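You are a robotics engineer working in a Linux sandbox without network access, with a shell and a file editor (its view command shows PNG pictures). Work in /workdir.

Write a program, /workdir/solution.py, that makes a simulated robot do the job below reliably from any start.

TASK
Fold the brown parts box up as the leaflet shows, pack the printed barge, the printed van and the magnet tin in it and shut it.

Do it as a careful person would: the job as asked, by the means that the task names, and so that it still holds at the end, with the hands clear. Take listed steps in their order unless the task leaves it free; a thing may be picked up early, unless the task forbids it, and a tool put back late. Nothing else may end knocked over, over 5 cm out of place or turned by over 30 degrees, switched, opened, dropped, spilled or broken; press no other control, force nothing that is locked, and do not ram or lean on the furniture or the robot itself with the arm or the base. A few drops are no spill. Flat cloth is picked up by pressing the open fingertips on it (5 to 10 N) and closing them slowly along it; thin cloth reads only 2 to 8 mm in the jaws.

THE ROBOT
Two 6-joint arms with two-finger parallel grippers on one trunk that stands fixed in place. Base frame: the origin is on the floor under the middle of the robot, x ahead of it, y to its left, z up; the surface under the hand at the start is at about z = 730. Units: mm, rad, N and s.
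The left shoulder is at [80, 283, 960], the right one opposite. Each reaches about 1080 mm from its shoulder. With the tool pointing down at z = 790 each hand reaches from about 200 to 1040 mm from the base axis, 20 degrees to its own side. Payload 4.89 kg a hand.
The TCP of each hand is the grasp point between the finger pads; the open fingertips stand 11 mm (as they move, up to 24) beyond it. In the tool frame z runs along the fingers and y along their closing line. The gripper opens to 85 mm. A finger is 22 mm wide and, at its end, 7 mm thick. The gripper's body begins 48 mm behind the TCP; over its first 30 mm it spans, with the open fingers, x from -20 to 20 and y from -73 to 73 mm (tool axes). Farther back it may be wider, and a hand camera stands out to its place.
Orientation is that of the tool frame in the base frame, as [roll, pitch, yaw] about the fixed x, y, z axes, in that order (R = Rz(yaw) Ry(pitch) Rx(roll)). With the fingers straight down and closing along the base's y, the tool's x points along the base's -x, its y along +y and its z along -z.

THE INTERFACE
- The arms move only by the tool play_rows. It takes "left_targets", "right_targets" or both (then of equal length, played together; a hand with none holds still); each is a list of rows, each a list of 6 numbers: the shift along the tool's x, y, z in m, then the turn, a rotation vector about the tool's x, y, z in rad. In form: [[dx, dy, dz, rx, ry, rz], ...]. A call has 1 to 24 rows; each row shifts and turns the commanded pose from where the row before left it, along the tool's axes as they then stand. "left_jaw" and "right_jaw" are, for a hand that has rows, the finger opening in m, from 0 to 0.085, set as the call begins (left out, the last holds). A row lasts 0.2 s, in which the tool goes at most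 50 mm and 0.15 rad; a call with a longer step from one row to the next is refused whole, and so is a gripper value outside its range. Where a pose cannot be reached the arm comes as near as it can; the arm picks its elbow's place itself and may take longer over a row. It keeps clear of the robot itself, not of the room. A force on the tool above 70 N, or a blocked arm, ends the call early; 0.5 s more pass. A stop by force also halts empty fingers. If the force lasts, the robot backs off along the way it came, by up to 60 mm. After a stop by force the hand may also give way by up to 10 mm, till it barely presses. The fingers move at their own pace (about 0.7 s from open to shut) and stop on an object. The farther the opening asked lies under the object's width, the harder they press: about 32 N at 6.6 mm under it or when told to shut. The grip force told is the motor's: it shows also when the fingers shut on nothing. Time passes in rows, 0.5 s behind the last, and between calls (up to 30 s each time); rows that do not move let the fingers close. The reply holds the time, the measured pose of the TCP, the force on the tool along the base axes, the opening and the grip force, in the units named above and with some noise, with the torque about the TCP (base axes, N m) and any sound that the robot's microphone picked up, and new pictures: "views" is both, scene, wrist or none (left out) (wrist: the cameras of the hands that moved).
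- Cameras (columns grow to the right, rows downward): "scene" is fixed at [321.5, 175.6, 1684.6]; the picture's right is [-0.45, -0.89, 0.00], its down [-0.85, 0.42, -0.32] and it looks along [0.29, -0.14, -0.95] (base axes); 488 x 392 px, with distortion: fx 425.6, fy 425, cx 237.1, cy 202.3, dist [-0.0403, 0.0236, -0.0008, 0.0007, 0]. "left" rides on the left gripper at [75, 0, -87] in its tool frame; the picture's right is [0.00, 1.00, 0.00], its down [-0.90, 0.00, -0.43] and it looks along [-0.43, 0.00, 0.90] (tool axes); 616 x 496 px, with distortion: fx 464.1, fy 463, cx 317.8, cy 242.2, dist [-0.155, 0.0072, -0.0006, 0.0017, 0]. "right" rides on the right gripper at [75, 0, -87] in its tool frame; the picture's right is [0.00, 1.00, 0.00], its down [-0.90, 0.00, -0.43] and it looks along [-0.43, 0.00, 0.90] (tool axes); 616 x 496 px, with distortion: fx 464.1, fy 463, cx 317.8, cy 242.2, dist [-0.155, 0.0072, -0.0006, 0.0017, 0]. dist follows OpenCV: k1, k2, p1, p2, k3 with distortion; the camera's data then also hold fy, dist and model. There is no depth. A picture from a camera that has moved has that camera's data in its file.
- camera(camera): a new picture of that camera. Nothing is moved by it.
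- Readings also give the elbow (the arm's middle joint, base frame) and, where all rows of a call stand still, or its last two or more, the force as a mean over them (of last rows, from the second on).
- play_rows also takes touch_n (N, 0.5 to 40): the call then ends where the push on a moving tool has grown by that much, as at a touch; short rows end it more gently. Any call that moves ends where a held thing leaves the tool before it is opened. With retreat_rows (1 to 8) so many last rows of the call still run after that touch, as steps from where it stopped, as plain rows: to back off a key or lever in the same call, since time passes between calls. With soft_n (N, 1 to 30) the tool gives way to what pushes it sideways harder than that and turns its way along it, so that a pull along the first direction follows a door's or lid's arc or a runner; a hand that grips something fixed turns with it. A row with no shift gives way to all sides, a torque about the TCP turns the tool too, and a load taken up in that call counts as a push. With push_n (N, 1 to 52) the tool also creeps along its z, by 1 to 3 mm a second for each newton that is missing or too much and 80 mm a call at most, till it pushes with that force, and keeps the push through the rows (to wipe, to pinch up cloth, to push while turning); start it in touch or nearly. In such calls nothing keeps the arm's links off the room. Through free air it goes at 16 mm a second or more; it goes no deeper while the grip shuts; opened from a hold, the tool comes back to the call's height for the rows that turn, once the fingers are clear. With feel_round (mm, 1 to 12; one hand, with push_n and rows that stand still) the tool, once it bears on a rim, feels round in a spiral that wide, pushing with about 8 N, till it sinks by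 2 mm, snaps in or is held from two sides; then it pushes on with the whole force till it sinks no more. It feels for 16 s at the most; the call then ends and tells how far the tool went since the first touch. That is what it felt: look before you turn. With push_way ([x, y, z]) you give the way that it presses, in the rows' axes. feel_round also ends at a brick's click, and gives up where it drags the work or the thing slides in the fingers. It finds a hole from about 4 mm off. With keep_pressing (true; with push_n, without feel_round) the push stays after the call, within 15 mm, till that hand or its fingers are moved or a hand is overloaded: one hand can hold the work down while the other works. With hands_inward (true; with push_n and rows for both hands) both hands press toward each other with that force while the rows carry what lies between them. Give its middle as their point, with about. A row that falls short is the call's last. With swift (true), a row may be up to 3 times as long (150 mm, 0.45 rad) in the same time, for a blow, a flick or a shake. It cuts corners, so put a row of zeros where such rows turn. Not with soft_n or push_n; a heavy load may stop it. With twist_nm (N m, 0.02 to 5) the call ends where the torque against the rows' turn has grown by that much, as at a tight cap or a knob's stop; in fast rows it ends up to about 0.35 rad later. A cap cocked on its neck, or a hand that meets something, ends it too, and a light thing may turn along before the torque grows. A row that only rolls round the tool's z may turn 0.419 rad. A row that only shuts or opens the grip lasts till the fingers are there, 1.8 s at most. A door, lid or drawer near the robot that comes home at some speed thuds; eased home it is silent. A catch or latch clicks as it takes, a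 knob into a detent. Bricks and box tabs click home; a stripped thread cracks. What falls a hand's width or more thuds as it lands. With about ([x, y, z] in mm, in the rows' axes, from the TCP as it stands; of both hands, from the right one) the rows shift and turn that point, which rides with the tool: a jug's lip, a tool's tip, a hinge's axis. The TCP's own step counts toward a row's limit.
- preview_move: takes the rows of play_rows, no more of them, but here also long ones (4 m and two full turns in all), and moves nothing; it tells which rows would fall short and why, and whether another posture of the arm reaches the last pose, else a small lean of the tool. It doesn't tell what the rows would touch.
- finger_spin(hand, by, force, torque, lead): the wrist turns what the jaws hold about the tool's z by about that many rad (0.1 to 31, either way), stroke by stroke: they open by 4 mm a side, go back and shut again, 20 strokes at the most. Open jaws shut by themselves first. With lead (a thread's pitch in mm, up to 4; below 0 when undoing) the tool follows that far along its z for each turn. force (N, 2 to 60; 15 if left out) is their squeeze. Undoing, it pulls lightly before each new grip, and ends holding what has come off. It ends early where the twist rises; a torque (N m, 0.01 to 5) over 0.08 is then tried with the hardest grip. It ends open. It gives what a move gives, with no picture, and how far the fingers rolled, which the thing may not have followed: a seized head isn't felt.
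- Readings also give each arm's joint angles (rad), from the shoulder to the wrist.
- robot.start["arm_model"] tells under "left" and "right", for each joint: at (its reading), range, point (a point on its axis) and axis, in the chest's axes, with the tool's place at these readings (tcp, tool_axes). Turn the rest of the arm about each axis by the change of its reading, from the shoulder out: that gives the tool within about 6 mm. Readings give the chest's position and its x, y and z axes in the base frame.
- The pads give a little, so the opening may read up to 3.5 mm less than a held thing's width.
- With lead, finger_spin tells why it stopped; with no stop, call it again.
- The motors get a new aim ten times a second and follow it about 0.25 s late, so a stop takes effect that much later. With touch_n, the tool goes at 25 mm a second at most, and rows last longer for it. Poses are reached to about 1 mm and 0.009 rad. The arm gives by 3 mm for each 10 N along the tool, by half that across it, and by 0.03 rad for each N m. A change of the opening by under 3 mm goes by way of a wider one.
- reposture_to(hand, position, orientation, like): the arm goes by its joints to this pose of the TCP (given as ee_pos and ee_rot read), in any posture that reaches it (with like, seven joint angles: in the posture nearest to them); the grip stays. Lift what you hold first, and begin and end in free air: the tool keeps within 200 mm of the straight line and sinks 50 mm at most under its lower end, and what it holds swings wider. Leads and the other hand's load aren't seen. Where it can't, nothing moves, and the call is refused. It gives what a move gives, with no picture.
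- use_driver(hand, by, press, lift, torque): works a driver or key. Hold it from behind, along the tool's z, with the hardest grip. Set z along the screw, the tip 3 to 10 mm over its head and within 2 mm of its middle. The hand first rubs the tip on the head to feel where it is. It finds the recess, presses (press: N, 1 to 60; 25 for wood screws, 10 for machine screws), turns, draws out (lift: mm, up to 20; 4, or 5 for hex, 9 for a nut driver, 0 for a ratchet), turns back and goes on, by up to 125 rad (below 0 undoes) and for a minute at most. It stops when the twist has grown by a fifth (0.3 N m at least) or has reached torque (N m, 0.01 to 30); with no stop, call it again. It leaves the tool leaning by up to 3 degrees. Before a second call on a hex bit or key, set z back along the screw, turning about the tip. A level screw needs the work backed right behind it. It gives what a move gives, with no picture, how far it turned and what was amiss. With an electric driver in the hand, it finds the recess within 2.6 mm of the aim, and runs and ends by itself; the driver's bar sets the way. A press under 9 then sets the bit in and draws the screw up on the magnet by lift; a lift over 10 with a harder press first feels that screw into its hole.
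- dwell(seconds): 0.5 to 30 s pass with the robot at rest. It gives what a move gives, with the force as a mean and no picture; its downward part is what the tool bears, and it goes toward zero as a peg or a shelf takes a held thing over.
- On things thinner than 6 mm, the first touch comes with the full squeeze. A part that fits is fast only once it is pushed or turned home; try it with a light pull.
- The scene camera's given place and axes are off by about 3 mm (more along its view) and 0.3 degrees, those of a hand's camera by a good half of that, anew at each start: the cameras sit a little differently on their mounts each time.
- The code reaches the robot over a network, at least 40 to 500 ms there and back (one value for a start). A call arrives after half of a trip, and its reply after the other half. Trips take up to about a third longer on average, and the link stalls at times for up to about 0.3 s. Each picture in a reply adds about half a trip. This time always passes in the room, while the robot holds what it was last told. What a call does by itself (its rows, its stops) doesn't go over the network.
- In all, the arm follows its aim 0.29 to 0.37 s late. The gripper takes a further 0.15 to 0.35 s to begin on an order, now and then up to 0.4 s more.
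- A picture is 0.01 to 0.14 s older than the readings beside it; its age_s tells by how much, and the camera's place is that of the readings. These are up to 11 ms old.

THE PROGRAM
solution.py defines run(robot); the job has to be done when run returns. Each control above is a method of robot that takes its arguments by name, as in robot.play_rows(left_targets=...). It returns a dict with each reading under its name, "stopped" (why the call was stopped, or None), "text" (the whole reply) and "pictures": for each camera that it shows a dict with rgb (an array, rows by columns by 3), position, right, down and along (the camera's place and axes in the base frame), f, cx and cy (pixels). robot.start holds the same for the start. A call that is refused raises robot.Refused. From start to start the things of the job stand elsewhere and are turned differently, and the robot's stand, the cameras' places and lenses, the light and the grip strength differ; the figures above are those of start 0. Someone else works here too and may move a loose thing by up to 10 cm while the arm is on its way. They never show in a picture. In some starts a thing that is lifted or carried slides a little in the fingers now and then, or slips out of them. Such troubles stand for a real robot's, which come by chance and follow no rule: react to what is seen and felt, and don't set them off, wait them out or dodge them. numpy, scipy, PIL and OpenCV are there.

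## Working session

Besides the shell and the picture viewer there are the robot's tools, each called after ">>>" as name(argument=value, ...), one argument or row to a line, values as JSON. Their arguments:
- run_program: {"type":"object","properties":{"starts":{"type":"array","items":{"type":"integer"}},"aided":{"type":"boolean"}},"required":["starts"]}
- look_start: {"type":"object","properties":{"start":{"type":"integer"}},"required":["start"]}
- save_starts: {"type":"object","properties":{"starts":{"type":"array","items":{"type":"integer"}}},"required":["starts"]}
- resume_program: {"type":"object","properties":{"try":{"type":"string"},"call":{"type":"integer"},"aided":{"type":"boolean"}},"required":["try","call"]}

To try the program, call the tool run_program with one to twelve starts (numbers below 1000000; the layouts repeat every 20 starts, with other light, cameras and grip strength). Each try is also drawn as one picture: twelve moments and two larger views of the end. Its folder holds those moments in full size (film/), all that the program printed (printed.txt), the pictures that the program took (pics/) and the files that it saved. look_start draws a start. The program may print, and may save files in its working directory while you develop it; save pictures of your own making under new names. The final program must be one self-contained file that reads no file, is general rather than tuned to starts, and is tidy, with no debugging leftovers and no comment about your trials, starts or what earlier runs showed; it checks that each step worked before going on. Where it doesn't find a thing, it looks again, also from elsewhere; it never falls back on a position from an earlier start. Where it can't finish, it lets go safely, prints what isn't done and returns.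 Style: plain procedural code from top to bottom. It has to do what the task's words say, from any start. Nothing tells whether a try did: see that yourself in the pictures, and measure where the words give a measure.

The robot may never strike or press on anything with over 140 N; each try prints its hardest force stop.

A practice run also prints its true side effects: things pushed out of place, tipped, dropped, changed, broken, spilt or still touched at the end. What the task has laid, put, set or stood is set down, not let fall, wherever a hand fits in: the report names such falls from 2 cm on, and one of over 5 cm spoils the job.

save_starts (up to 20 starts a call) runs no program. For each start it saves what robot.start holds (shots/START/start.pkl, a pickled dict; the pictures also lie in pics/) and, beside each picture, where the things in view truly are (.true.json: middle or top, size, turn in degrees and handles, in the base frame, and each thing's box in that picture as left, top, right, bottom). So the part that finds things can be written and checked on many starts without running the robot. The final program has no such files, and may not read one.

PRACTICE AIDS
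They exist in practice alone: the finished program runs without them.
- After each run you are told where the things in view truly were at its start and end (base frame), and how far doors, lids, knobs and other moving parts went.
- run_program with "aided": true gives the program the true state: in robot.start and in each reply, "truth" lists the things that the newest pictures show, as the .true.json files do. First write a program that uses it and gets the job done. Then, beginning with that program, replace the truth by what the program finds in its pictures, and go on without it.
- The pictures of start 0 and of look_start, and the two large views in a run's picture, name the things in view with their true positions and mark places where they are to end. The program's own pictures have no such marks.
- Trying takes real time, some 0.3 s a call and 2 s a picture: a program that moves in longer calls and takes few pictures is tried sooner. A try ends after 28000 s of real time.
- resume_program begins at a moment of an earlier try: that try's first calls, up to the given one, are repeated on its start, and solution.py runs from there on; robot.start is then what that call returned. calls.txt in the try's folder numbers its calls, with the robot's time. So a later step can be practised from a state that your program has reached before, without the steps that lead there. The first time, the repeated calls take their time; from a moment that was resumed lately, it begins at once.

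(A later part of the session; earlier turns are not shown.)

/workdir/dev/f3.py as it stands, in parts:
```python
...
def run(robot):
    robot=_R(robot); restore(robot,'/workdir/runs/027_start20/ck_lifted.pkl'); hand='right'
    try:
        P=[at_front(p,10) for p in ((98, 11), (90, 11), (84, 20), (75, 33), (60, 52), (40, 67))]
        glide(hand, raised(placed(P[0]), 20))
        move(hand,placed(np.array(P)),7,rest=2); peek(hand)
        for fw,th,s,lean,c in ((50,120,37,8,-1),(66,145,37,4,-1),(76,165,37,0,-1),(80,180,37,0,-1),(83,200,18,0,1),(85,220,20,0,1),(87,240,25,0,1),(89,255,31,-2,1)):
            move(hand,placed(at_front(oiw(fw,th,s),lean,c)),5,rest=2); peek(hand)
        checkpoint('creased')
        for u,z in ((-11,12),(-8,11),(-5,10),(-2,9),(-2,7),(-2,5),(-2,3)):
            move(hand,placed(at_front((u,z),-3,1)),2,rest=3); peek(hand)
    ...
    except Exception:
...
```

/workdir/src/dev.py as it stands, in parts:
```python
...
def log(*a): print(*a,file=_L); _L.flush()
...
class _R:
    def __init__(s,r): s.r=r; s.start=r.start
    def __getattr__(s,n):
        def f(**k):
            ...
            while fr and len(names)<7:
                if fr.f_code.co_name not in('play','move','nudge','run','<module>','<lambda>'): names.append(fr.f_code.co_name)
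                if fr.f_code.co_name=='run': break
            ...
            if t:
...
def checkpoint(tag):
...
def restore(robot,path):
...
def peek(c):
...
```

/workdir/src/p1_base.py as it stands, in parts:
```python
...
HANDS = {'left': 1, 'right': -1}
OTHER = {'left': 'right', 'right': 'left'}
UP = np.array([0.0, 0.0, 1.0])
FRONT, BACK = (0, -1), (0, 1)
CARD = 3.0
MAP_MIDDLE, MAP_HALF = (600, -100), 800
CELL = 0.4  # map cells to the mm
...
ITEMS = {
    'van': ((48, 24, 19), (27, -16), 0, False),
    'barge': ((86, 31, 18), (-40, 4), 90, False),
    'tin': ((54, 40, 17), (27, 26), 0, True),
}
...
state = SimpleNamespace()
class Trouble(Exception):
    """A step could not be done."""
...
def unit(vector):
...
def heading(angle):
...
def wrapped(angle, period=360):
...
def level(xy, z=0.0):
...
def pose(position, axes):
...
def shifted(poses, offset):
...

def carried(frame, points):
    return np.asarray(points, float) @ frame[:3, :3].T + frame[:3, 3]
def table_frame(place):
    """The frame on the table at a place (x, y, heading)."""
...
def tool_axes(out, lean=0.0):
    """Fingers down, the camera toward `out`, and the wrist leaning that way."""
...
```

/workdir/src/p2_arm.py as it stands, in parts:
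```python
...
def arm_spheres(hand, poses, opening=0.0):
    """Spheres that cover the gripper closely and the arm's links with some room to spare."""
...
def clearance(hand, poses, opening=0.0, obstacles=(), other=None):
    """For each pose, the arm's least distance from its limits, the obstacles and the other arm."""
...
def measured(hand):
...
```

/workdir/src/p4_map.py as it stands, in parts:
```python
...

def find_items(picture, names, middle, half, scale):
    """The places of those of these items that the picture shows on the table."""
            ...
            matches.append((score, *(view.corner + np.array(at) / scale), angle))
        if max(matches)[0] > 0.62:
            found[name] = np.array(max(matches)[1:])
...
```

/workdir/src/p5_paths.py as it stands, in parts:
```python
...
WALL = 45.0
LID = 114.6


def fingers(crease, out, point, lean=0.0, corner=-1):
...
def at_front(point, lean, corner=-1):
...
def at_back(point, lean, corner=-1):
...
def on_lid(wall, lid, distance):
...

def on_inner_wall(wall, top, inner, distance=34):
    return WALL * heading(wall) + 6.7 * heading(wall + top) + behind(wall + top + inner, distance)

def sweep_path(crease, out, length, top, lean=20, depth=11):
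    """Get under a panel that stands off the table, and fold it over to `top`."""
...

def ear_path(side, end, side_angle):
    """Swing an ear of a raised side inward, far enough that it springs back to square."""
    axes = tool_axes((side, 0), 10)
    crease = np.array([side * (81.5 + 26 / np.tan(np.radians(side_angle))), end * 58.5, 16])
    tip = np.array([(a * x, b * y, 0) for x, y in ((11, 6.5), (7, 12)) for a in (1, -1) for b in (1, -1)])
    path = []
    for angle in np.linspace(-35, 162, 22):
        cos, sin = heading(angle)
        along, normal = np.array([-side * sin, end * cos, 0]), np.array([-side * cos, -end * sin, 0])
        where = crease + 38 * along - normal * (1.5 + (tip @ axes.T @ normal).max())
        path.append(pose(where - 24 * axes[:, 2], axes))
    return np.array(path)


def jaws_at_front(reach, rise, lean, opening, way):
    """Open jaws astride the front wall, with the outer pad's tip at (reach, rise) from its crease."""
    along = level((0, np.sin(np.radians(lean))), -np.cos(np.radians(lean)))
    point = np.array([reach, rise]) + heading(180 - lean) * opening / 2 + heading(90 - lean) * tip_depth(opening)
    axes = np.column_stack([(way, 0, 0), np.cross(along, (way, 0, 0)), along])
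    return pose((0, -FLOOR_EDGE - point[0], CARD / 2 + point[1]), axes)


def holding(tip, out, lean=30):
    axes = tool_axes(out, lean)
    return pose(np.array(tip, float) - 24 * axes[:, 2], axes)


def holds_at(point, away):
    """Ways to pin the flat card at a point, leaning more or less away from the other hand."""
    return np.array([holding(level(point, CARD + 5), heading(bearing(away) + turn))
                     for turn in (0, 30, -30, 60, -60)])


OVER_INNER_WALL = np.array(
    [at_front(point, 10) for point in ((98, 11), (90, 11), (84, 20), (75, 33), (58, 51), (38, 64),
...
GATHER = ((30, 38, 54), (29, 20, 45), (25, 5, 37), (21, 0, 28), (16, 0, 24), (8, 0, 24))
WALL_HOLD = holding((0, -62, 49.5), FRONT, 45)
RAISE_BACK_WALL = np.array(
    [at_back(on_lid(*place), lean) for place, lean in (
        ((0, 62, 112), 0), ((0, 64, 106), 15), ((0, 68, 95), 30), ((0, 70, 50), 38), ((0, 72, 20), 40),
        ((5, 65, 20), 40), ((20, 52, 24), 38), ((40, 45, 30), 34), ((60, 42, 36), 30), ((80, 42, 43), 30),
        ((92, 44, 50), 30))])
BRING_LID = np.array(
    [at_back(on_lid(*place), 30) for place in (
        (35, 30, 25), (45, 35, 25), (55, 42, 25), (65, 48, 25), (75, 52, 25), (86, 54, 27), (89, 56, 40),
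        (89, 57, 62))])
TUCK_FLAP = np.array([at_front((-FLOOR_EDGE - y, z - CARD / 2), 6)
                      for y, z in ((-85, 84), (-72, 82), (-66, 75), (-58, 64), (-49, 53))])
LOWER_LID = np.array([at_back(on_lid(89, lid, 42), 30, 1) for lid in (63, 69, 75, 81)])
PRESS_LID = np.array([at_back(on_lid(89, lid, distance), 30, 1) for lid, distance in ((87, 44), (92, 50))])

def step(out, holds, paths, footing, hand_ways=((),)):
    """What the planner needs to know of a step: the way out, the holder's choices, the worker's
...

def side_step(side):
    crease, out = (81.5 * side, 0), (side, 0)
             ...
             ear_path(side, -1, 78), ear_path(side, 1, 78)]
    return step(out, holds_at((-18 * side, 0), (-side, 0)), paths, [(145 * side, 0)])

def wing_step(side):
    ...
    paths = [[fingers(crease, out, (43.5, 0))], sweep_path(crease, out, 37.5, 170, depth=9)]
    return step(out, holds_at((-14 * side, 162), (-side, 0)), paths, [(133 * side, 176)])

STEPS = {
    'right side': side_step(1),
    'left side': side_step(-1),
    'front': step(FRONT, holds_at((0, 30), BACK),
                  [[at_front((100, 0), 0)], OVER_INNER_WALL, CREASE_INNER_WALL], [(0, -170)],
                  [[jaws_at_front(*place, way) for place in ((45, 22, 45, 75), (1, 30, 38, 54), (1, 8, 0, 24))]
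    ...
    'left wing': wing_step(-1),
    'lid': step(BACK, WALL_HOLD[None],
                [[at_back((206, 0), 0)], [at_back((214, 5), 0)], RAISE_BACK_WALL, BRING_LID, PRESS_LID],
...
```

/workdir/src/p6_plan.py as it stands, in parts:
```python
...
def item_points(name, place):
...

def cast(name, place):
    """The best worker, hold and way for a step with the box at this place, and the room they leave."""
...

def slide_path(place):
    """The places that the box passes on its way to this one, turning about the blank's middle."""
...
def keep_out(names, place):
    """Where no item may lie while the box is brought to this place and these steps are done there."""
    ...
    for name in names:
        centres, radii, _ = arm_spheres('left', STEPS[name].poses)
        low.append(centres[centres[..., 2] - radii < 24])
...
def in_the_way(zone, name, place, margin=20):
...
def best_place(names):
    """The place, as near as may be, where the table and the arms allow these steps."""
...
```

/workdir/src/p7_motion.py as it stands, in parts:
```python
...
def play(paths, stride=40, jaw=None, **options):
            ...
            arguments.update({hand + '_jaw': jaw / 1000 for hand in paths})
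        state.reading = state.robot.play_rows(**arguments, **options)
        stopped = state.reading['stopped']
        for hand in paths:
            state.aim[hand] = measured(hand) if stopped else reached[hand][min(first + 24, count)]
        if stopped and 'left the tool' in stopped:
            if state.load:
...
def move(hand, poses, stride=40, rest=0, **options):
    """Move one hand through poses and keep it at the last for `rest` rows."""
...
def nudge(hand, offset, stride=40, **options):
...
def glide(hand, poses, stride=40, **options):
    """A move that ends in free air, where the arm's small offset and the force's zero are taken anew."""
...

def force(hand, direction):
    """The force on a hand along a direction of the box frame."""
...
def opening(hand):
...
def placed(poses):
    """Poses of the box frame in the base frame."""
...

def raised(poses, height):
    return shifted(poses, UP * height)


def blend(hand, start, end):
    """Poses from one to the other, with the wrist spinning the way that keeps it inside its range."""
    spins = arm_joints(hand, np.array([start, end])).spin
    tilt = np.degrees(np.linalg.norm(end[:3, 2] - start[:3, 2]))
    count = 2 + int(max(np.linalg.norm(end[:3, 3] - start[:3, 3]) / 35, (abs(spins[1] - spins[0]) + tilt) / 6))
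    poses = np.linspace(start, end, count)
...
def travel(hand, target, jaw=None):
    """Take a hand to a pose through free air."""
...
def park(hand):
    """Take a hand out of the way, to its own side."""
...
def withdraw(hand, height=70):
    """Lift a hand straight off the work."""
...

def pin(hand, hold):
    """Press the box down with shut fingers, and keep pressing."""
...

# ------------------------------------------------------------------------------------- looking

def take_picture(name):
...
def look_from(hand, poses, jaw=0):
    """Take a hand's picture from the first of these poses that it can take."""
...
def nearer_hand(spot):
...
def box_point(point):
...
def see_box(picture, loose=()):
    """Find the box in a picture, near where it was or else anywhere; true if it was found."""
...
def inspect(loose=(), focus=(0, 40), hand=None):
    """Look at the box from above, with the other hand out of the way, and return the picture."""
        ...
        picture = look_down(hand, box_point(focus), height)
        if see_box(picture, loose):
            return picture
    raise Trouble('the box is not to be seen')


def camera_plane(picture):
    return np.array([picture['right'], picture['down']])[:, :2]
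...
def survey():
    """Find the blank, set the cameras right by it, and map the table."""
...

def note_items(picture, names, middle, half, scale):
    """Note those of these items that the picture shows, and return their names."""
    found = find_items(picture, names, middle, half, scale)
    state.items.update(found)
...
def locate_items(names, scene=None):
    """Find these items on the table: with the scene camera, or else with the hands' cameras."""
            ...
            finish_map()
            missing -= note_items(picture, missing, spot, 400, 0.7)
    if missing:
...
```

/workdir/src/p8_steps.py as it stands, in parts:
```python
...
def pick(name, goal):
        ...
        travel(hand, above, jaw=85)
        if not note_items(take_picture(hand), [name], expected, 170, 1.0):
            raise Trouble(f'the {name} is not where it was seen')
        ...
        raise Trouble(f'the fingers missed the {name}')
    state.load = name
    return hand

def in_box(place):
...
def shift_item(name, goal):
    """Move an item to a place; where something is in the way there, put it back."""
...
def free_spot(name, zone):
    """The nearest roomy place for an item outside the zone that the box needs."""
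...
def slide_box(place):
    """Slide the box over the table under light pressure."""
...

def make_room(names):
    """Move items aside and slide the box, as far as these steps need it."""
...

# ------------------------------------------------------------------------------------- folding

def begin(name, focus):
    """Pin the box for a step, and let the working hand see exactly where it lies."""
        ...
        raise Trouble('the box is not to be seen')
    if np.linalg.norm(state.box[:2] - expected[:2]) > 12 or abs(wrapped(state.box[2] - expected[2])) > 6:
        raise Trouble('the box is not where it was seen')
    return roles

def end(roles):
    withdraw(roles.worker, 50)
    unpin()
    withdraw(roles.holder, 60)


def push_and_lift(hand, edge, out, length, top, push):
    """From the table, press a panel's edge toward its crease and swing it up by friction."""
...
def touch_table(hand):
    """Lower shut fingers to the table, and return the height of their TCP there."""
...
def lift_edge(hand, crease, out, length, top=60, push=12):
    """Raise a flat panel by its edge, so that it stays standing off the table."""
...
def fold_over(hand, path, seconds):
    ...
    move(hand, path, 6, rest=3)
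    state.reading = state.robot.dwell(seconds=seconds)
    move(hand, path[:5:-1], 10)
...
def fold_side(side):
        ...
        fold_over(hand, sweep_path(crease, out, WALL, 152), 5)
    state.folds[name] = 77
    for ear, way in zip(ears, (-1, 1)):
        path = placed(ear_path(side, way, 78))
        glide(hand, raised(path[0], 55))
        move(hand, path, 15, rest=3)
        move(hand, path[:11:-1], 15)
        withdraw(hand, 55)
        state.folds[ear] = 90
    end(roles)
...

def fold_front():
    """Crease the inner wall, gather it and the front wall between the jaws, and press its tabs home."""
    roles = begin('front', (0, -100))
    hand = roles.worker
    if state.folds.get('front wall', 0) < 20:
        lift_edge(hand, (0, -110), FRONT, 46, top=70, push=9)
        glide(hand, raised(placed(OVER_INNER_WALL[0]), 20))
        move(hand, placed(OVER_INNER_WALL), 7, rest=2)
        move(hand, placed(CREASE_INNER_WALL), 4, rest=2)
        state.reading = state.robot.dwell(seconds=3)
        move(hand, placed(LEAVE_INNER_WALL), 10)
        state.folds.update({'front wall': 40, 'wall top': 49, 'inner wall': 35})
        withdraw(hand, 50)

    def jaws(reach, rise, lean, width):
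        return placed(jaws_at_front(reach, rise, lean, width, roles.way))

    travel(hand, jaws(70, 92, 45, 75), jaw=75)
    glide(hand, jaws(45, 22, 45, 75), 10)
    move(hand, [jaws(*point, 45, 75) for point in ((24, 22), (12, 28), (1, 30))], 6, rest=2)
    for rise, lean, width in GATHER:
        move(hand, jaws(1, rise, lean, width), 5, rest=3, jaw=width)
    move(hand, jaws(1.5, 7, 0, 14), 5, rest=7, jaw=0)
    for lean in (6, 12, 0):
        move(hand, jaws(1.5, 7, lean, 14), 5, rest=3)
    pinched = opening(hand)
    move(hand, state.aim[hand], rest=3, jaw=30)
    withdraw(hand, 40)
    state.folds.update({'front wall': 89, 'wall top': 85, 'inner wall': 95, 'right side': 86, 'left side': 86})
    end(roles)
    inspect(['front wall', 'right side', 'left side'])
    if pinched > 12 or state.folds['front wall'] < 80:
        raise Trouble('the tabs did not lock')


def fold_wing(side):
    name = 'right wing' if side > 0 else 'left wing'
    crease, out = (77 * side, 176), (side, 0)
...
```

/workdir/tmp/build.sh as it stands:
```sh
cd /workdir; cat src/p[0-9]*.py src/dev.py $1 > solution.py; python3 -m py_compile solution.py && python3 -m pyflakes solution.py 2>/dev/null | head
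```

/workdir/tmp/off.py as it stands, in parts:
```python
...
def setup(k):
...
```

```bash
cd /workdir && python3 - <<'EOF'
import re
p=open('src/p5_paths.py').read()
a=p.index('def on_inner_wall'); b=p.index('def sweep_path'); p=p[:a]+p[b:]
a=p.index('def ear_path'); b=p.index('def holding')
p=p[:a]+'''def ear_path(side, end, side_angle):
    """Swing an ear of a raised side inward, far enough that it springs back to square."""
    crease = np.array([side * (81.5 + 26 / np.tan(np.radians(side_angle))), end * 58.5, 16])
    tip = np.array([(a * x, b * y, 0) for x, y in ((11, 6.5), (7, 12)) for a in (1, -1) for b in (1, -1)])
    path = []
    for angle in np.linspace(-45, 162, 23):
        axes = tool_axes((side, 0), np.interp(angle, [90, 150], [10, -2]))
        cos, sin = heading(angle)
        along, normal = np.array([-side * sin, end * cos, 0]), np.array([-side * cos, -end * sin, 0])
        where = crease + 38 * along - normal * (1.5 + (tip @ axes.T @ normal).max())
        path.append(pose(where - 24 * axes[:, 2], axes))
    return np.array(path)


def inner_wall_path(way, radius=100):
    """Carry the front wall up by its inner wall, roll that over the ears, and push it down inside.

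    The wall stays short of square until the ears have drawn the sides upright.  A wall that is
    creased already reaches less far from the floor, no further than `radius`.
    """
    path = [at_front(unit(point) * min(np.hypot(*point), radius), lean) for point, lean in (
        ((101, 11), 10), ((93, 11), 10), ((87, 22), 10), ((77, 37), 10), ((60, 56), 10), ((39, 71), 10),
        ((17, 78), 8), ((-7, 75), 4), ((-27, 63), 0))]
    path += [at_front(point, 0, 1) for point in ((-14, 53), (-15, 46), (-15, 40), (-20, 34), (-23, 27), (-20, 17))]
    return shifted(np.array(path), (TAB * way, 0, 0))


def at_tab(point, way, lean=0):
    return shifted(at_front(point, lean, 1), (TAB * way, 0, 0))


'''+p[b:]
a=p.index('OVER_INNER_WALL = '); b=p.index('WALL_HOLD =')
p=p[:a]+p[b:]
p=p.replace("LID = 114.6\n","LID = 114.6\nTAB = 36\n")
a=p.index('def step('); b=p.index('def side_step')
p=p[:a]+'''def step(out, holds, footing, *ways):
    """What the planner needs to know of a step: the way out, the holder's choices, the points where
    the worker needs the table, and for each way to do it the worker's paths."""
    return SimpleNamespace(out=out, holds=holds, footing=footing,
                           ways=[np.concatenate([[*path[::3], path[-1]] for path in paths]) for paths in ways])


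'''+p[b:]
p=p.replace("return step(out, holds_at((-18 * side, 0), (-side, 0)), paths, [(145 * side, 0)])","return step(out, holds_at((-18 * side, 0), (-side, 0)), [(145 * side, 0)], paths)")
p=p.replace("return step(out, holds_at((-14 * side, 162), (-side, 0)), paths, [(133 * side, 176)])","return step(out, holds_at((-14 * side, 162), (-side, 0)), [(133 * side, 176)], paths)")
a=p.index("    'front': step("); b=p.index("    'right wing'")
p=p[:a]+'''    'front': step(FRONT, holds_at((0, 30), BACK), [(TAB, -173), (-TAB, -173)],
                  *[[[at_tab((123, 0), way)], inner_wall_path(way), [at_tab((-16, 2), way)]] for way in (1, -1)]),
'''+p[b:]
a=p.index("    'lid': step(")
p=p[:a]+'''    'lid': step(BACK, WALL_HOLD[None], [(0, 275)],
                [[at_back((206, 0), 0)], [at_back((214, 5), 0)], RAISE_BACK_WALL, BRING_LID, PRESS_LID]),
}


'''
p=p.replace('''def holds_at(point, away):''','''def wall_top_holds(way):
    """Ways to press on the top of the front wall, leaning away from the hand that holds its tab."""
    return np.array([holding((-52 * way, -58, 66), heading(90 + 90 * way + turn), lean)
                     for lean in (40, 25) for turn in (0, 25, -25, 45, -45)])


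def holds_at(point, away):''')
open('src/p5_paths.py','w').write(p)

p=open('src/p6_plan.py').read()
a=p.index('def cast('); b=p.index('def slide_path')
p=p[:a]+'''def wall_top_hold(hand, way, frame):
    """The hand's best pose to press on the front wall while the other holds a tab, and its room."""
    holds = wall_top_holds(way)
    standing = arm_spheres(OTHER[hand], (frame @ at_tab((-16, 2), way))[None])
    room = np.minimum(*[clearance(hand, frame @ poses, 0, [state.scenery], standing)
                        for poses in (raised(holds, -14), backed(holds, 50))])
    best = np.argmax(np.minimum(room, 12))
    return holds[best], room[best]


def cast(name, place):
    """The best worker, hold and way for a step with the box at this place, and the room they leave."""
    task, frame = STEPS[name], table_frame(place)
    options = []
    for worker in HANDS:
        holder = OTHER[worker]
        holding_room = clearance(holder, frame @ task.holds, 0, [state.scenery])
        for way, poses in zip((1, -1), task.ways):
            working_room = clearance(worker, frame @ poses, 0, [state.scenery]).min()
            if name == 'front' and working_room > -20:
                working_room = min(working_room, wall_top_hold(holder, way, frame)[1])
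            for index, hold in enumerate(frame @ task.holds):
                room = min(working_room, holding_room[index])
                if room > -20:
                    room = min(room, clearance(worker, frame @ poses, other=arm_spheres(holder, hold[None])).min())
                options.append((min(room, 25) - 0.5 * index, room, worker, index, way))
    _, room, worker, index, way = max(options)
    return SimpleNamespace(room=room, worker=worker, holder=OTHER[worker], hold=task.holds[index], way=way)


'''+p[b:]
p=p.replace("arm_spheres('left', STEPS[name].poses)","arm_spheres('left', np.concatenate(STEPS[name].ways))")
open('src/p6_plan.py','w').write(p)

p=open('src/p7_motion.py').read()
p=p.replace('''def raised(poses, height):
    return shifted(poses, UP * height)


''','')
a=p.index('def pin('); b=p.index('# ------------------------------------------------------------------------------------- looking')
p=p[:a]+'''def pin(hand, hold, push=25):
    """Press the box down with shut fingers, from a pose just over it, and keep pressing."""
    travel(hand, raised(backed(hold, 50), 15), jaw=0)
    glide(hand, hold, 10)
    state.pinning = hand
    move(hand, state.aim[hand], rest=2, push_n=push, push_way=(-hold[2, :3]).tolist(), keep_pressing=True)
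    if not 2 < hold[2, 3] - measured(hand)[2, 3] < 22:
        raise Trouble('the box is not where it was seen')


def unpin():
    hand, state.pinning = state.pinning, None
    if hand:
        state.aim[hand][:3, 3] = measured(hand)[:3, 3]
        glide(hand, raised(state.aim[hand], 22))


'''+p[b:]
open('src/p7_motion.py','w').write(p)

p=open('src/p1_base.py').read()
p=p.replace('''def carried(''','''def raised(poses, height):
    return shifted(poses, UP * height)


def backed(poses, distance):
    return poses @ pose(-UP * distance, np.eye(3))


def carried(''')
open('src/p1_base.py','w').write(p)

p=open('src/p5_paths.py').read()
p=p.replace("holding(level(point, CARD + 5), heading","holding(level(point, CARD + 11), heading")
p=p.replace("WALL_HOLD = holding((0, -62, 49.5), FRONT, 45)","WALL_HOLD = holding((0, -62, 55), FRONT, 45)")
open('src/p5_paths.py','w').write(p)

p=open('src/p8_steps.py').read()
a=p.index('def fold_front'); b=p.index('def fold_wing')
p=p[:a]+'''def fold_front():
    """Fold the front wall up and its inner wall over; then press on its top and push the tabs home."""
    roles = begin('front', (0, -100))
    hand, way = roles.worker, roles.way
    creased = state.folds.get('front wall', 0) > 15
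    if not creased and state.folds.get('inner wall', 0) < 15:
        lift_edge(hand, (TAB * way, -110), FRONT, 49, top=70, push=9)
    path = placed(inner_wall_path(way, 60)[5:] if creased else inner_wall_path(way))
    travel(hand, raised(path[0], 20))
    state.folds.update({'front wall': 40, 'wall top': 40, 'inner wall': 45})
    move(hand, path[:9], 7, rest=2); peek(hand)
    for p in path[9:]: move(hand, p, 4, rest=2); peek(hand)
    move(hand, placed(np.array([at_tab((-16, 9), way), at_tab((-16, -4), way)])), 4, rest=2); peek(hand)
    state.folds.update({'front wall': 89, 'wall top': 85, 'inner wall': 95, 'right side': 89, 'left side': 89})
    checkpoint('standing')
    unpin()
    withdraw(roles.holder, 60)
    pin(roles.holder, placed(wall_top_hold(roles.holder, way, table_frame(state.box))[0]), 30); peek(hand)
    move(hand, placed(at_tab((-16, 7), way)), 3, rest=2); peek(hand)
    clicks = 0
    for reach in (-10, -7, -4, -1, 2):
        move(hand, placed(at_tab((reach, 7), way, -3)), 2, rest=3); peek(hand)
        clicks += state.reading['text'].count('click')
        if clicks >= 2 or force(hand, level(BACK)) > 22:
            break
    move(hand, placed(at_tab((-24, 9), way)), 4, rest=2); peek(hand)
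    unpin()
    glide(roles.holder, backed(state.aim[roles.holder], 50), 15)
    withdraw(hand)
    inspect(['front wall', 'right side', 'left side'])
    if state.folds['front wall'] < 80:
        raise Trouble('the tabs did not lock')


'''+p[b:]
p=p.replace('''        move(hand, path[:11:-1], 15)
        withdraw(hand, 55)
''','''        peek(hand)
        move(hand, path[:12:-1], 15)
        withdraw(hand, 55); peek(hand)
''').replace("    state.folds[name] = 77\n","    state.folds[name] = 80; peek(hand)\n").replace("ear_path(side, way, 78)","ear_path(side, way, 80)")
open('src/p8_steps.py','w').write(p)
EOF
cat tmp/off.py; cat tmp/t5.py
```

```text
import sys,glob,pickle,json,time,numpy as np,cv2
np.set_printoptions(suppress=True,precision=1,linewidth=200)
exec(''.join(open(f).read() for f in sorted(glob.glob('/workdir/src/p[0-9]*.py'))))
def start(k):
    s=pickle.load(open(f'/workdir/shots/{k}/start.pkl','rb'))
    state.reading=s; state.table=730.; state.box=None; state.folds={}
    pic=dict(s['pictures']['scene'])
    pic['arms']=[(c,r+4) for h in HANDS for C,R,_ in [spheres_now(h)] for c,r in zip(C[0],R)]
    t=json.load(open(f'/workdir/shots/{k}/pics/000_scene.true.json')); t=t['things'] if isinstance(t,dict) else t
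    return pic,{x['name']:x for x in t}
def show(view):
    g=view.light-(view.tint[...,0]-view.tint[...,1])/3
    im=np.clip(np.exp(np.dstack([g-view.tint[...,1],g,g+view.tint[...,0]]))-4,0,255).astype(np.uint8)
    im[~view.seen]//=3
    return im
def mont(ims,cols,f='/workdir/tmp/a.png'):
    while len(ims)%cols: ims.append(ims[0]*0)
    cv2.imwrite(f,np.vstack([np.hstack(ims[i:i+cols]) for i in range(0,len(ims),cols)]))
def setup(k):
    pic,T=start(k); pic['name']='scene'
    b=max([fit_box(pic,p,{}) for p in search_box(pic,(550,0),550)],key=lambda x:x.agreement)
    tr=T['brown parts box']; off=np.array(tr['centre'][:2])-b.place[:2]
    pic['position']=np.array(pic['position'])+level(off); state.box=b.place+level(off); state.colours={'scene':b.colour}
    for n in ('bare','covered','leaflets','mat'): setattr(state,n,np.zeros((640,640),bool))
    add_to_map(pic); finish_map()
    return pic,T
NAMES={'van':'printed van','tin':'magnet tin','barge':'printed barge'}
exec(open('/workdir/tmp/off.py').read())
TURNS=eval(sys.argv[3])
A=['right side','left side','front']; C=['right wing','left wing','lid']
for k in range(int(sys.argv[1]),int(sys.argv[2])):
    pic,T=setup(k); t0=time.time()
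    state.items={n:np.array([*T[m]['centre'][:2],T[m]['yaw']]) for n,m in NAMES.items() if m in T}
    s='%d %s'%(k,np.round(state.box))
    for names,folds in ((A,{}),(C,{'right side':88,'left side':88,'front wall':90,'wall top':90,'inner wall':90,'right front ear':90,'left front ear':90,'right back ear':90,'left back ear':90})):
        state.folds=folds
        try:
            p=best_place(names); z=keep_out(names,p)
            b=[n for n,q in state.items.items() if in_the_way(z,n,q)]
            for n in b: del state.items[n]
            s+=' | %s %s '%(np.round(p-state.box),''.join(n[0] for n in b))+' '.join('%s%.0f'%(c.worker[0],c.room) for c in [cast(n,p) for n in names]); state.box=p
        except Trouble: s+=' | NONE '+' '.join('%s%.0f'%(c.worker[0],c.room) for c in [cast(n,state.box) for n in names])
    print(s,'%.0fs'%(time.time()-t0),flush=True)
```

```bash
cd /workdir && (timeout 550 python3 tmp/t5.py 0 10 0 > tmp/o1 2>&1 & timeout 550 python3 tmp/t5.py 10 20 0 > tmp/o2 2>&1; wait); cat tmp/o1 tmp/o2
```

```text
0 [587.  86. 352.] | [0. 0. 0.] b r5 l15 r24 | [ 0.  0. 20.]  l8 r21 l53 6s
1 [558.  -9. 315.] | [0. 0. 0.]  r21 l21 r24 | [-60. -30.   0.]  r26 l26 l7 0s
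2 [553. -80. 312.] | [-60.  75. -60.]  r21 l21 r24 | [-15.   0.   0.]  r26 l10 r49 3s
3 [586. 196. 137.] | [-60. -90.   0.]  l21 r21 l24 | [-15. 120.  40.]  r26 r26 r45 4s
4 [ 579. -155.  324.] | [45. 60.  0.]  r21 l21 r24 | [-30. -45.   0.]  r26 l26 l7 1s
5 [593.  63. 280.] | [0. 0. 0.]  r21 l21 r24 | [0. 0. 0.]  r26 l23 l8 0s
6 [600. -71. 338.] | [0. 0. 0.]  r21 l16 r24 | [0. 0. 0.]  r6 l26 l20 0s
7 [528. -58. 282.] | [15.  0. 40.] t r21 l21 r24 | [0. 0. 0.]  r21 l26 l43 40s
8 [626. -57. 329.] | [15. 15. 20.]  r12 l11 r15 | [-60. -15.   0.]  r9 l26 l52 2s
9 [735. 117. 123.] | [-75. -15.   0.]  l21 r21 l15 | [15. 30.  0.]  l26 r26 r26 1s
10 [593. 105.  13.] | [0. 0. 0.]  l12 r7 r23 | [ 15. -90.   0.]  l20 r26 l53 2s
11 [629.  71. 290.] | [-15. -15.   0.]  r21 l21 r24 | [-30. -15.   0.]  r26 l26 l11 0s
12 [ 596. -115.  302.] | [  0. -15.   0.]  r21 l21 r24 | [-60. -15.   0.]  r26 l26 l10 1s
13 [403.  25. 281.] | [ 30. -60.   0.] t r21 l21 r18 | [-30.   0.  20.]  r26 l26 l8 2s
14 [711. -56. 286.] | [-15. -15.   0.]  r21 l21 r24 | [-120.   45.    0.]  r26 l26 l10 1s
15 [ 337. -354.  308.] | [ 75. 165.   0.] b r21 l21 l5 | [ -15. -120.    0.]  r7 l26 r10 26s
16 [603. -90. 312.] | [45. 45. 40.] t r12 l7 r22 | [  0. -75.   0.]  l4 l27 l53 44s
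17 [555. -34. 323.] | [30. 45. 20.] v r21 l19 r24 | [-30. -30.   0.]  r13 l26 l29 25s
18 [600.  47. 126.] | [0. 0. 0.]  l21 r21 l24 | [ 15. 105.  40.]  l26 r26 r27 2s
19 [726.  23.  54.] | [-75.  15.   0.] b l7 r21 r24 | [0. 0. 0.]  l24 r26 l41 14s
```

```bash
cd /workdir && python3 - <<'EOF'
p=open('src/p5_paths.py').read()
p=p.replace('''    'lid': step(BACK, WALL_HOLD[None], [(0, 275)],''','''    'flap': step(BACK, holds_at((0, 145), FRONT), [(0, 275)], [[at_back((202, 0), 0)], [at_back((176, 34), 0)]]),
    'lid': step(BACK, WALL_HOLD[None], [(0, 275)],''')
p=p.replace("[[at_back((206, 0), 0)], [at_back((214, 5), 0)], RAISE_BACK_WALL","[[at_back((205, 5), 0)], RAISE_BACK_WALL")
open('src/p5_paths.py','w').write(p)

p=open('src/p7_motion.py').read()
p=p.replace('''    glide(hand, hold, 10)
    state.pinning = hand''','''    if move(hand, hold, 10, touch_n=5):
        raise Trouble('the box is not where it was seen')
    state.pinning = hand''')
p=p.replace('''        state.reading = state.robot.play_rows(**arguments, **options)
''','''        try:
            state.reading = state.robot.play_rows(**arguments, **options)
        except state.robot.Refused as refusal:
            raise Trouble(str(refusal))
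''')
p=p.replace('''def force(hand, direction):''','''def wait(seconds):
    state.reading = state.robot.dwell(seconds=seconds)


def force(hand, direction):''')
p=p.replace('''        if see_box(picture, loose):
            return picture
''','''        if see_box(picture, loose):
            note_items(picture, list(state.items), state.box, 330, 0.6)
            return picture
''')
p=p.replace('''def camera_plane(picture):''','''def inspect_aslant(loose):
    """Look at the box from its side, where a lid that stands ajar shows against the table."""
    hand = nearer_hand(state.box)
    park(OTHER[hand])
    views = []
    for angle in (0, 180, 25, 155, -25, 205, 50, 130, 90):
        axes = tool_axes(heading(angle), 20)
        views.append(pose(level(230 * heading(angle), 260) - axes @ (75, 0, -87), axes))
    if not see_box(look_from(hand, placed(np.array(views))), loose):
        raise Trouble('the box is not to be seen')


def camera_plane(picture):''')
p=p.replace('''def note_items(picture, names, middle, half, scale):
    """Note those of these items that the picture shows, and return their names."""
    found = find_items(picture, names, middle, half, scale)''','''def note_items(picture, names, middle, half, scale, least=0.62):
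    """Note those of these items that the picture shows, and return their names."""
    found = find_items(picture, names, middle, half, scale, least)''')
p=p.replace("missing -= note_items(picture, missing, spot, 400, 0.7)","missing -= note_items(picture, missing, spot, 400, 0.7, 0.5)")
open('src/p7_motion.py','w').write(p)

p=open('src/p4_map.py').read()
p=p.replace("def find_items(picture, names, middle, half, scale):","def find_items(picture, names, middle, half, scale, least):").replace("if max(matches)[0] > 0.62:","if max(matches)[0] > least:")
open('src/p4_map.py','w').write(p)

p=open('src/p8_steps.py').read()
p=p.replace("state.reading = state.robot.dwell(seconds=seconds)","wait(seconds)")
p=p.replace("if not note_items(take_picture(hand), [name], expected, 170, 1.0):","if not note_items(take_picture(hand), [name], expected, 170, 1.0, 0.5):")
p=p.replace("    state.load = name\n","    state.load, state.carrier = name, hand\n")
a=p.index('def make_room'); b=p.index('# ------------------------------------------------------------------------------------- folding')
p=p[:a]+'''def near(place, other, distance, angle):
    return np.linalg.norm(place[:2] - other[:2]) < distance and abs(wrapped(place[2] - other[2])) < angle


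def make_room(names):
    """Move items aside and slide the box, as far as these steps need it."""
    for _ in range(8):
        settled = names[0] in state.plan and near(state.box, state.plan[names[0]], 7, 3)
        place = state.box if settled else best_place(names)
        state.plan = dict.fromkeys(names, state.plan[names[0]] if settled else place)
        zone = keep_out(names, place)
        hindering = [name for name, spot in state.items.items() if not in_box(spot) and in_the_way(zone, name, spot)]
        for name in hindering:
            shift_item(name, free_spot(name, zone))
        if np.any(place != state.box):
            slide_box(place)
        elif hindering:
            inspect()
        else:
            return
    raise Trouble('the box does not stay where it is put')


'''+p[b:]
p=p.replace('''    if np.linalg.norm(state.box[:2] - expected[:2]) > 12 or abs(wrapped(state.box[2] - expected[2])) > 6:
''','''    if not near(state.box, expected, 12, 6):
''')
p=p.replace('''def end(roles):
    withdraw(roles.worker, 50)
    unpin()
    withdraw(roles.holder, 60)
''','''def end(roles):
    withdraw(roles.worker, 50)
    unpin()
    withdraw(roles.holder, 60)
''')
p=p.rstrip('\n')+'''


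def lift_flap():
    """Start the flap's crease.  It has to stay springy, for it holds the shut lid by its pressure."""
    roles = begin('flap', (0, 190))
    lift_edge(roles.worker, (0, 219.6), BACK, 37.4, top=65)
    state.folds['flap'] = 28
    end(roles)
    inspect(['flap'], (0, 110))


def raise_back_wall():
    """Fold the flap up, lift the lid by its root, and fold the back wall up against the ears."""
    roles = begin('lid', (0, 150))
    hand = roles.worker
    if state.folds.get('back wall', 0) + state.folds.get('lid', 0) < 15:
        path = placed(sweep_path((0, 219.6), BACK, 37.4, 84, lean=0))
        travel(hand, raised(path[0], 50))
        glide(hand, raised(path[0], 5), 10)
        move(hand, path, 5, rest=2); peek(hand)
        state.folds['flap'] = 50
        move(hand, placed(at_back((162, 8), 0)), 4, rest=2); peek(hand)
        edge = placed(at_back((158.6, 0), 0))
        edge[2, 3] = touch_table(hand) + 0.5
        if not push_and_lift(hand, edge, BACK, LID, 60, 8):
            raise Trouble('the lid would not come up')
        peek(hand)
        path = placed(RAISE_BACK_WALL)
    else:
        path = placed(RAISE_BACK_WALL[4:])
        travel(hand, backed(path[0], 60))
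    state.folds.update({'back wall': 48, 'lid': 31})
    for p in path: move(hand, p, 7, rest=2); peek(hand)
    wait(4)
    move(hand, placed(np.array([at_back(on_lid(*place), 30) for place in ((70, 35, 40), (45, 25, 35), (30, 20, 30))])), 10)
    glide(hand, backed(state.aim[hand], 70), 15); peek(hand)
    unpin()
    withdraw(roles.holder, 60)
    inspect(['back wall', 'lid'], (0, 0))
    if state.folds['back wall'] + state.folds['lid'] < 50:
        raise Trouble('the back wall did not stay up')


# ------------------------------------------------------------------------ packing and shutting

def clear_of_the_walls(name, place):
    """Whether an item lies in the box and leaves room for the wings and the flap to come down."""
    points = carried(np.linalg.inv(table_frame(state.box)), item_points(name, place))
    return abs(points[:, 0]).max() < 74 and -48 < points[:, 1].min() and points[:, 1].max() < 60


def pack(name):
    """Put an item in its place in the box, and see that it lies there."""
    if not clear_of_the_walls(name, state.items[name]):
        _, middle, angle, _ = ITEMS[name]
        shift_item(name, np.array([*box_point(middle)[:2], state.box[2] + angle]))
    picture = inspect(focus=(0, -10))
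    if not note_items(picture, [name], state.box, 150, 1.0, 0.5) or not clear_of_the_walls(name, state.items[name]):
        raise Trouble(f'the {name} is not in its place')


def shut_lid():
    """Bring the lid over, tuck its flap in behind the front wall, and press it home."""
    roles = begin('lid', (0, 20))
    back, front = roles.worker, roles.holder
    path = placed(BRING_LID)
    travel(back, backed(path[0], 60))
    glide(back, path[0], 10)
    move(back, path, 5, rest=2); peek(back)
    state.folds.update({'back wall': 88, 'lid': 60})
    unpin()
    glide(front, backed(state.aim[front], 25), 10)
    glide(front, placed(TUCK_FLAP[0]), 10); peek(front)
    move(front, placed(TUCK_FLAP), 4, rest=2); peek(front)
    move(back, placed(LOWER_LID), 4, rest=2); peek(front)
    glide(front, placed(LEAVE_FLAP), 10); peek(front)
    move(back, placed(PRESS_LID), 4, rest=2); peek(front)
    wait(3)
    state.folds.update({'lid': 93, 'flap': 85})
    nudge(back, UP * 15, 4)
    withdraw(back)
    inspect_aslant(['back wall', 'lid', 'flap'])
    if state.folds['back wall'] + state.folds['lid'] < 175 or state.folds['flap'] < 70:
        raise Trouble('the lid did not stay shut')


'''
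open('src/p8_steps.py','w').write(p)

p=open('src/p5_paths.py').read()
p=p.replace("LOWER_LID =","LEAVE_FLAP = np.array([at_front((18, 58), 6), at_front((38, 88), 30)])\nLOWER_LID =")
open('src/p5_paths.py','w').write(p)

open('src/p9_run.py','w').write('''# ------------------------------------------------------------------------------------- the job

def start(robot):
    state.robot, state.reading = robot, robot.start
    state.aim = {hand: measured(hand) for hand in HANDS}
    state.zero = {hand: np.zeros(3) for hand in HANDS}
    state.mounts = {name: np.zeros(2) for name in ('scene', *HANDS)}
    state.table, state.box = 730.0, None
    state.folds, state.items, state.colours, state.plan = {}, {}, {}, {}
    state.load = state.carrier = state.pinning = None
    state.scenery = cKDTree(np.zeros((1, 3)))
    size = int(2 * MAP_HALF * CELL)
    state.bare, state.covered, state.leaflets, state.mat = np.zeros((4, size, size), bool)


def let_go():
    """Set down what is held, and take both hands off the work."""
    load, state.load = state.load, None
    if load and opening(state.carrier) > 10:
        hand = state.carrier
        move(hand, raised(state.aim[hand], state.table + 22 - state.aim[hand][2, 3]), 4, touch_n=2.5)
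        move(hand, state.aim[hand], rest=4, jaw=min(85, opening(hand) + 12))
    for hand in sorted(HANDS, key=lambda hand: hand == state.pinning):
        if hand == state.pinning:
            unpin()
        if state.aim[hand][2, 3] < state.table + 170:
            glide(hand, backed(state.aim[hand], 90), 10)


def look_again(creases):
    """Find the box, the angles of these creases and the items afresh."""
    if state.items:
        for hand in HANDS:
            park(hand)
        scene = take_picture('scene')
        see_box(scene, creases)
        inspect(creases)
        locate_items(list(ITEMS), scene)


def persevere(steps, creases, action, *arguments):
    """Make room for these steps and do the action; after trouble, look again and try anew."""
    for tries_left in range(4, -1, -1):
        try:
            if tries_left < 4:
                look_again(creases)
            if steps:
                make_room(steps)
            return action(*arguments)
        except Trouble as trouble:
            print(f'{action.__name__}: {trouble}')
            let_go()
            if not tries_left:
                raise


def find_everything():
    locate_items(list(ITEMS), survey())


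def jobs():
    """The job's parts in order: words, the steps to make room for, the creases at stake, the action."""
    tray, lid = ['right side', 'left side', 'front'], ['right wing', 'left wing', 'flap', 'lid']
    return [
        ('find the box and the items', [], [], find_everything),
        ('fold the right side and its ears', tray, ['right side', 'right front ear', 'right back ear'], fold_side, 1),
        ('fold the left side and its ears', tray[1:], ['left side', 'left front ear', 'left back ear'], fold_side, -1),
        ('fold and lock the front wall', tray[2:], ['front wall', 'inner wall'], fold_front),
        ('fold the right wing', lid, ['right wing'], fold_wing, 1),
        ('fold the left wing', lid[1:], ['left wing'], fold_wing, -1),
        ('crease the flap', lid[2:], ['flap'], lift_flap),
        ('raise the back wall', lid[3:], ['back wall', 'lid'], raise_back_wall),
        *[(f'pack the {name}', [], [], pack, name) for name in ITEMS],
        ('shut the lid', lid[3:], ['back wall', 'lid'], shut_lid),
    ]


def run(robot):
    start(robot)
    left = jobs()
    try:
        while left:
            persevere(*left[0][1:])
            left.pop(0)
        for hand in HANDS:
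            park(hand)
    except Trouble:
        print('Not done: ' + ', '.join(job[0] for job in left))
    else:
        print('The box is folded, packed and shut.')
''')

d=open('src/dev.py').read()
d=d.replace("def __init__(s,r): s.r=r; s.start=r.start","def __init__(s,r): s.r=r; s.start=r.start; s.Refused=r.Refused")
d=d.replace("'run','<module>'","'run','persevere','go','<module>'")
d+='''
_print=print
def print(*a): log('!!',*a); _print(*a)
def go(robot,ck=None,first=0,last=99):
    robot=_R(robot)
    if ck: restore(robot,ck)
    else: start(robot)
    try:
        for i,job in enumerate(jobs()):
            if first<=i<=last:
                persevere(*job[1:]); checkpoint('j%d'%i)
        if last==99:
            for h in HANDS: park(h)
            peek('scene')
    except Exception:
        log(_tb.format_exc()); _print(_tb.format_exc()[-300:])
'''
open('src/dev.py','w').write(d)
open('dev/all.py','w').write("def run(robot): go(robot)\n")
EOF
sed -i 's/for tries_left in range(4, -1, -1)/for tries_left in range(TRIES - 1, -1, -1)/; s/if tries_left < 4:/if tries_left < TRIES - 1:/' src/p9_run.py
sed -i 's/^CARD = 3.0/CARD = 3.0\nTRIES = 5/' src/p1_base.py
echo "TRIES=2
def run(robot): go(robot)" > dev/all.py
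sh tmp/build.sh dev/all.py
cat > tmp/t6.py <<'EOF'
exec(open('/workdir/tmp/off.py').read())
pic,T=setup(1); state.box=np.array([498,-39,315.])
f=table_frame(state.box)
for n in ('flap','lid'): print(n,vars(cast(n,state.box)).values().__iter__().__next__(),cast(n,state.box).worker)
w=cast('lid',state.box).worker
print(clearance(OTHER[w],f@np.r_[TUCK_FLAP,LEAVE_FLAP],0,[],arm_spheres(w,(f@BRING_LID[-1])[None])))
print(clearance(w,f@LOWER_LID,0,[],arm_spheres(OTHER[w],(f@TUCK_FLAP[-1])[None])))
EOF
python3 tmp/t6.py
```

```text
flap 14.070361701230773 left
lid 14.709564896497682 left
[71.1 58.  52.  45.1 38.8 67.  87.4]
[34.4 31.4 29.  27.2]
```

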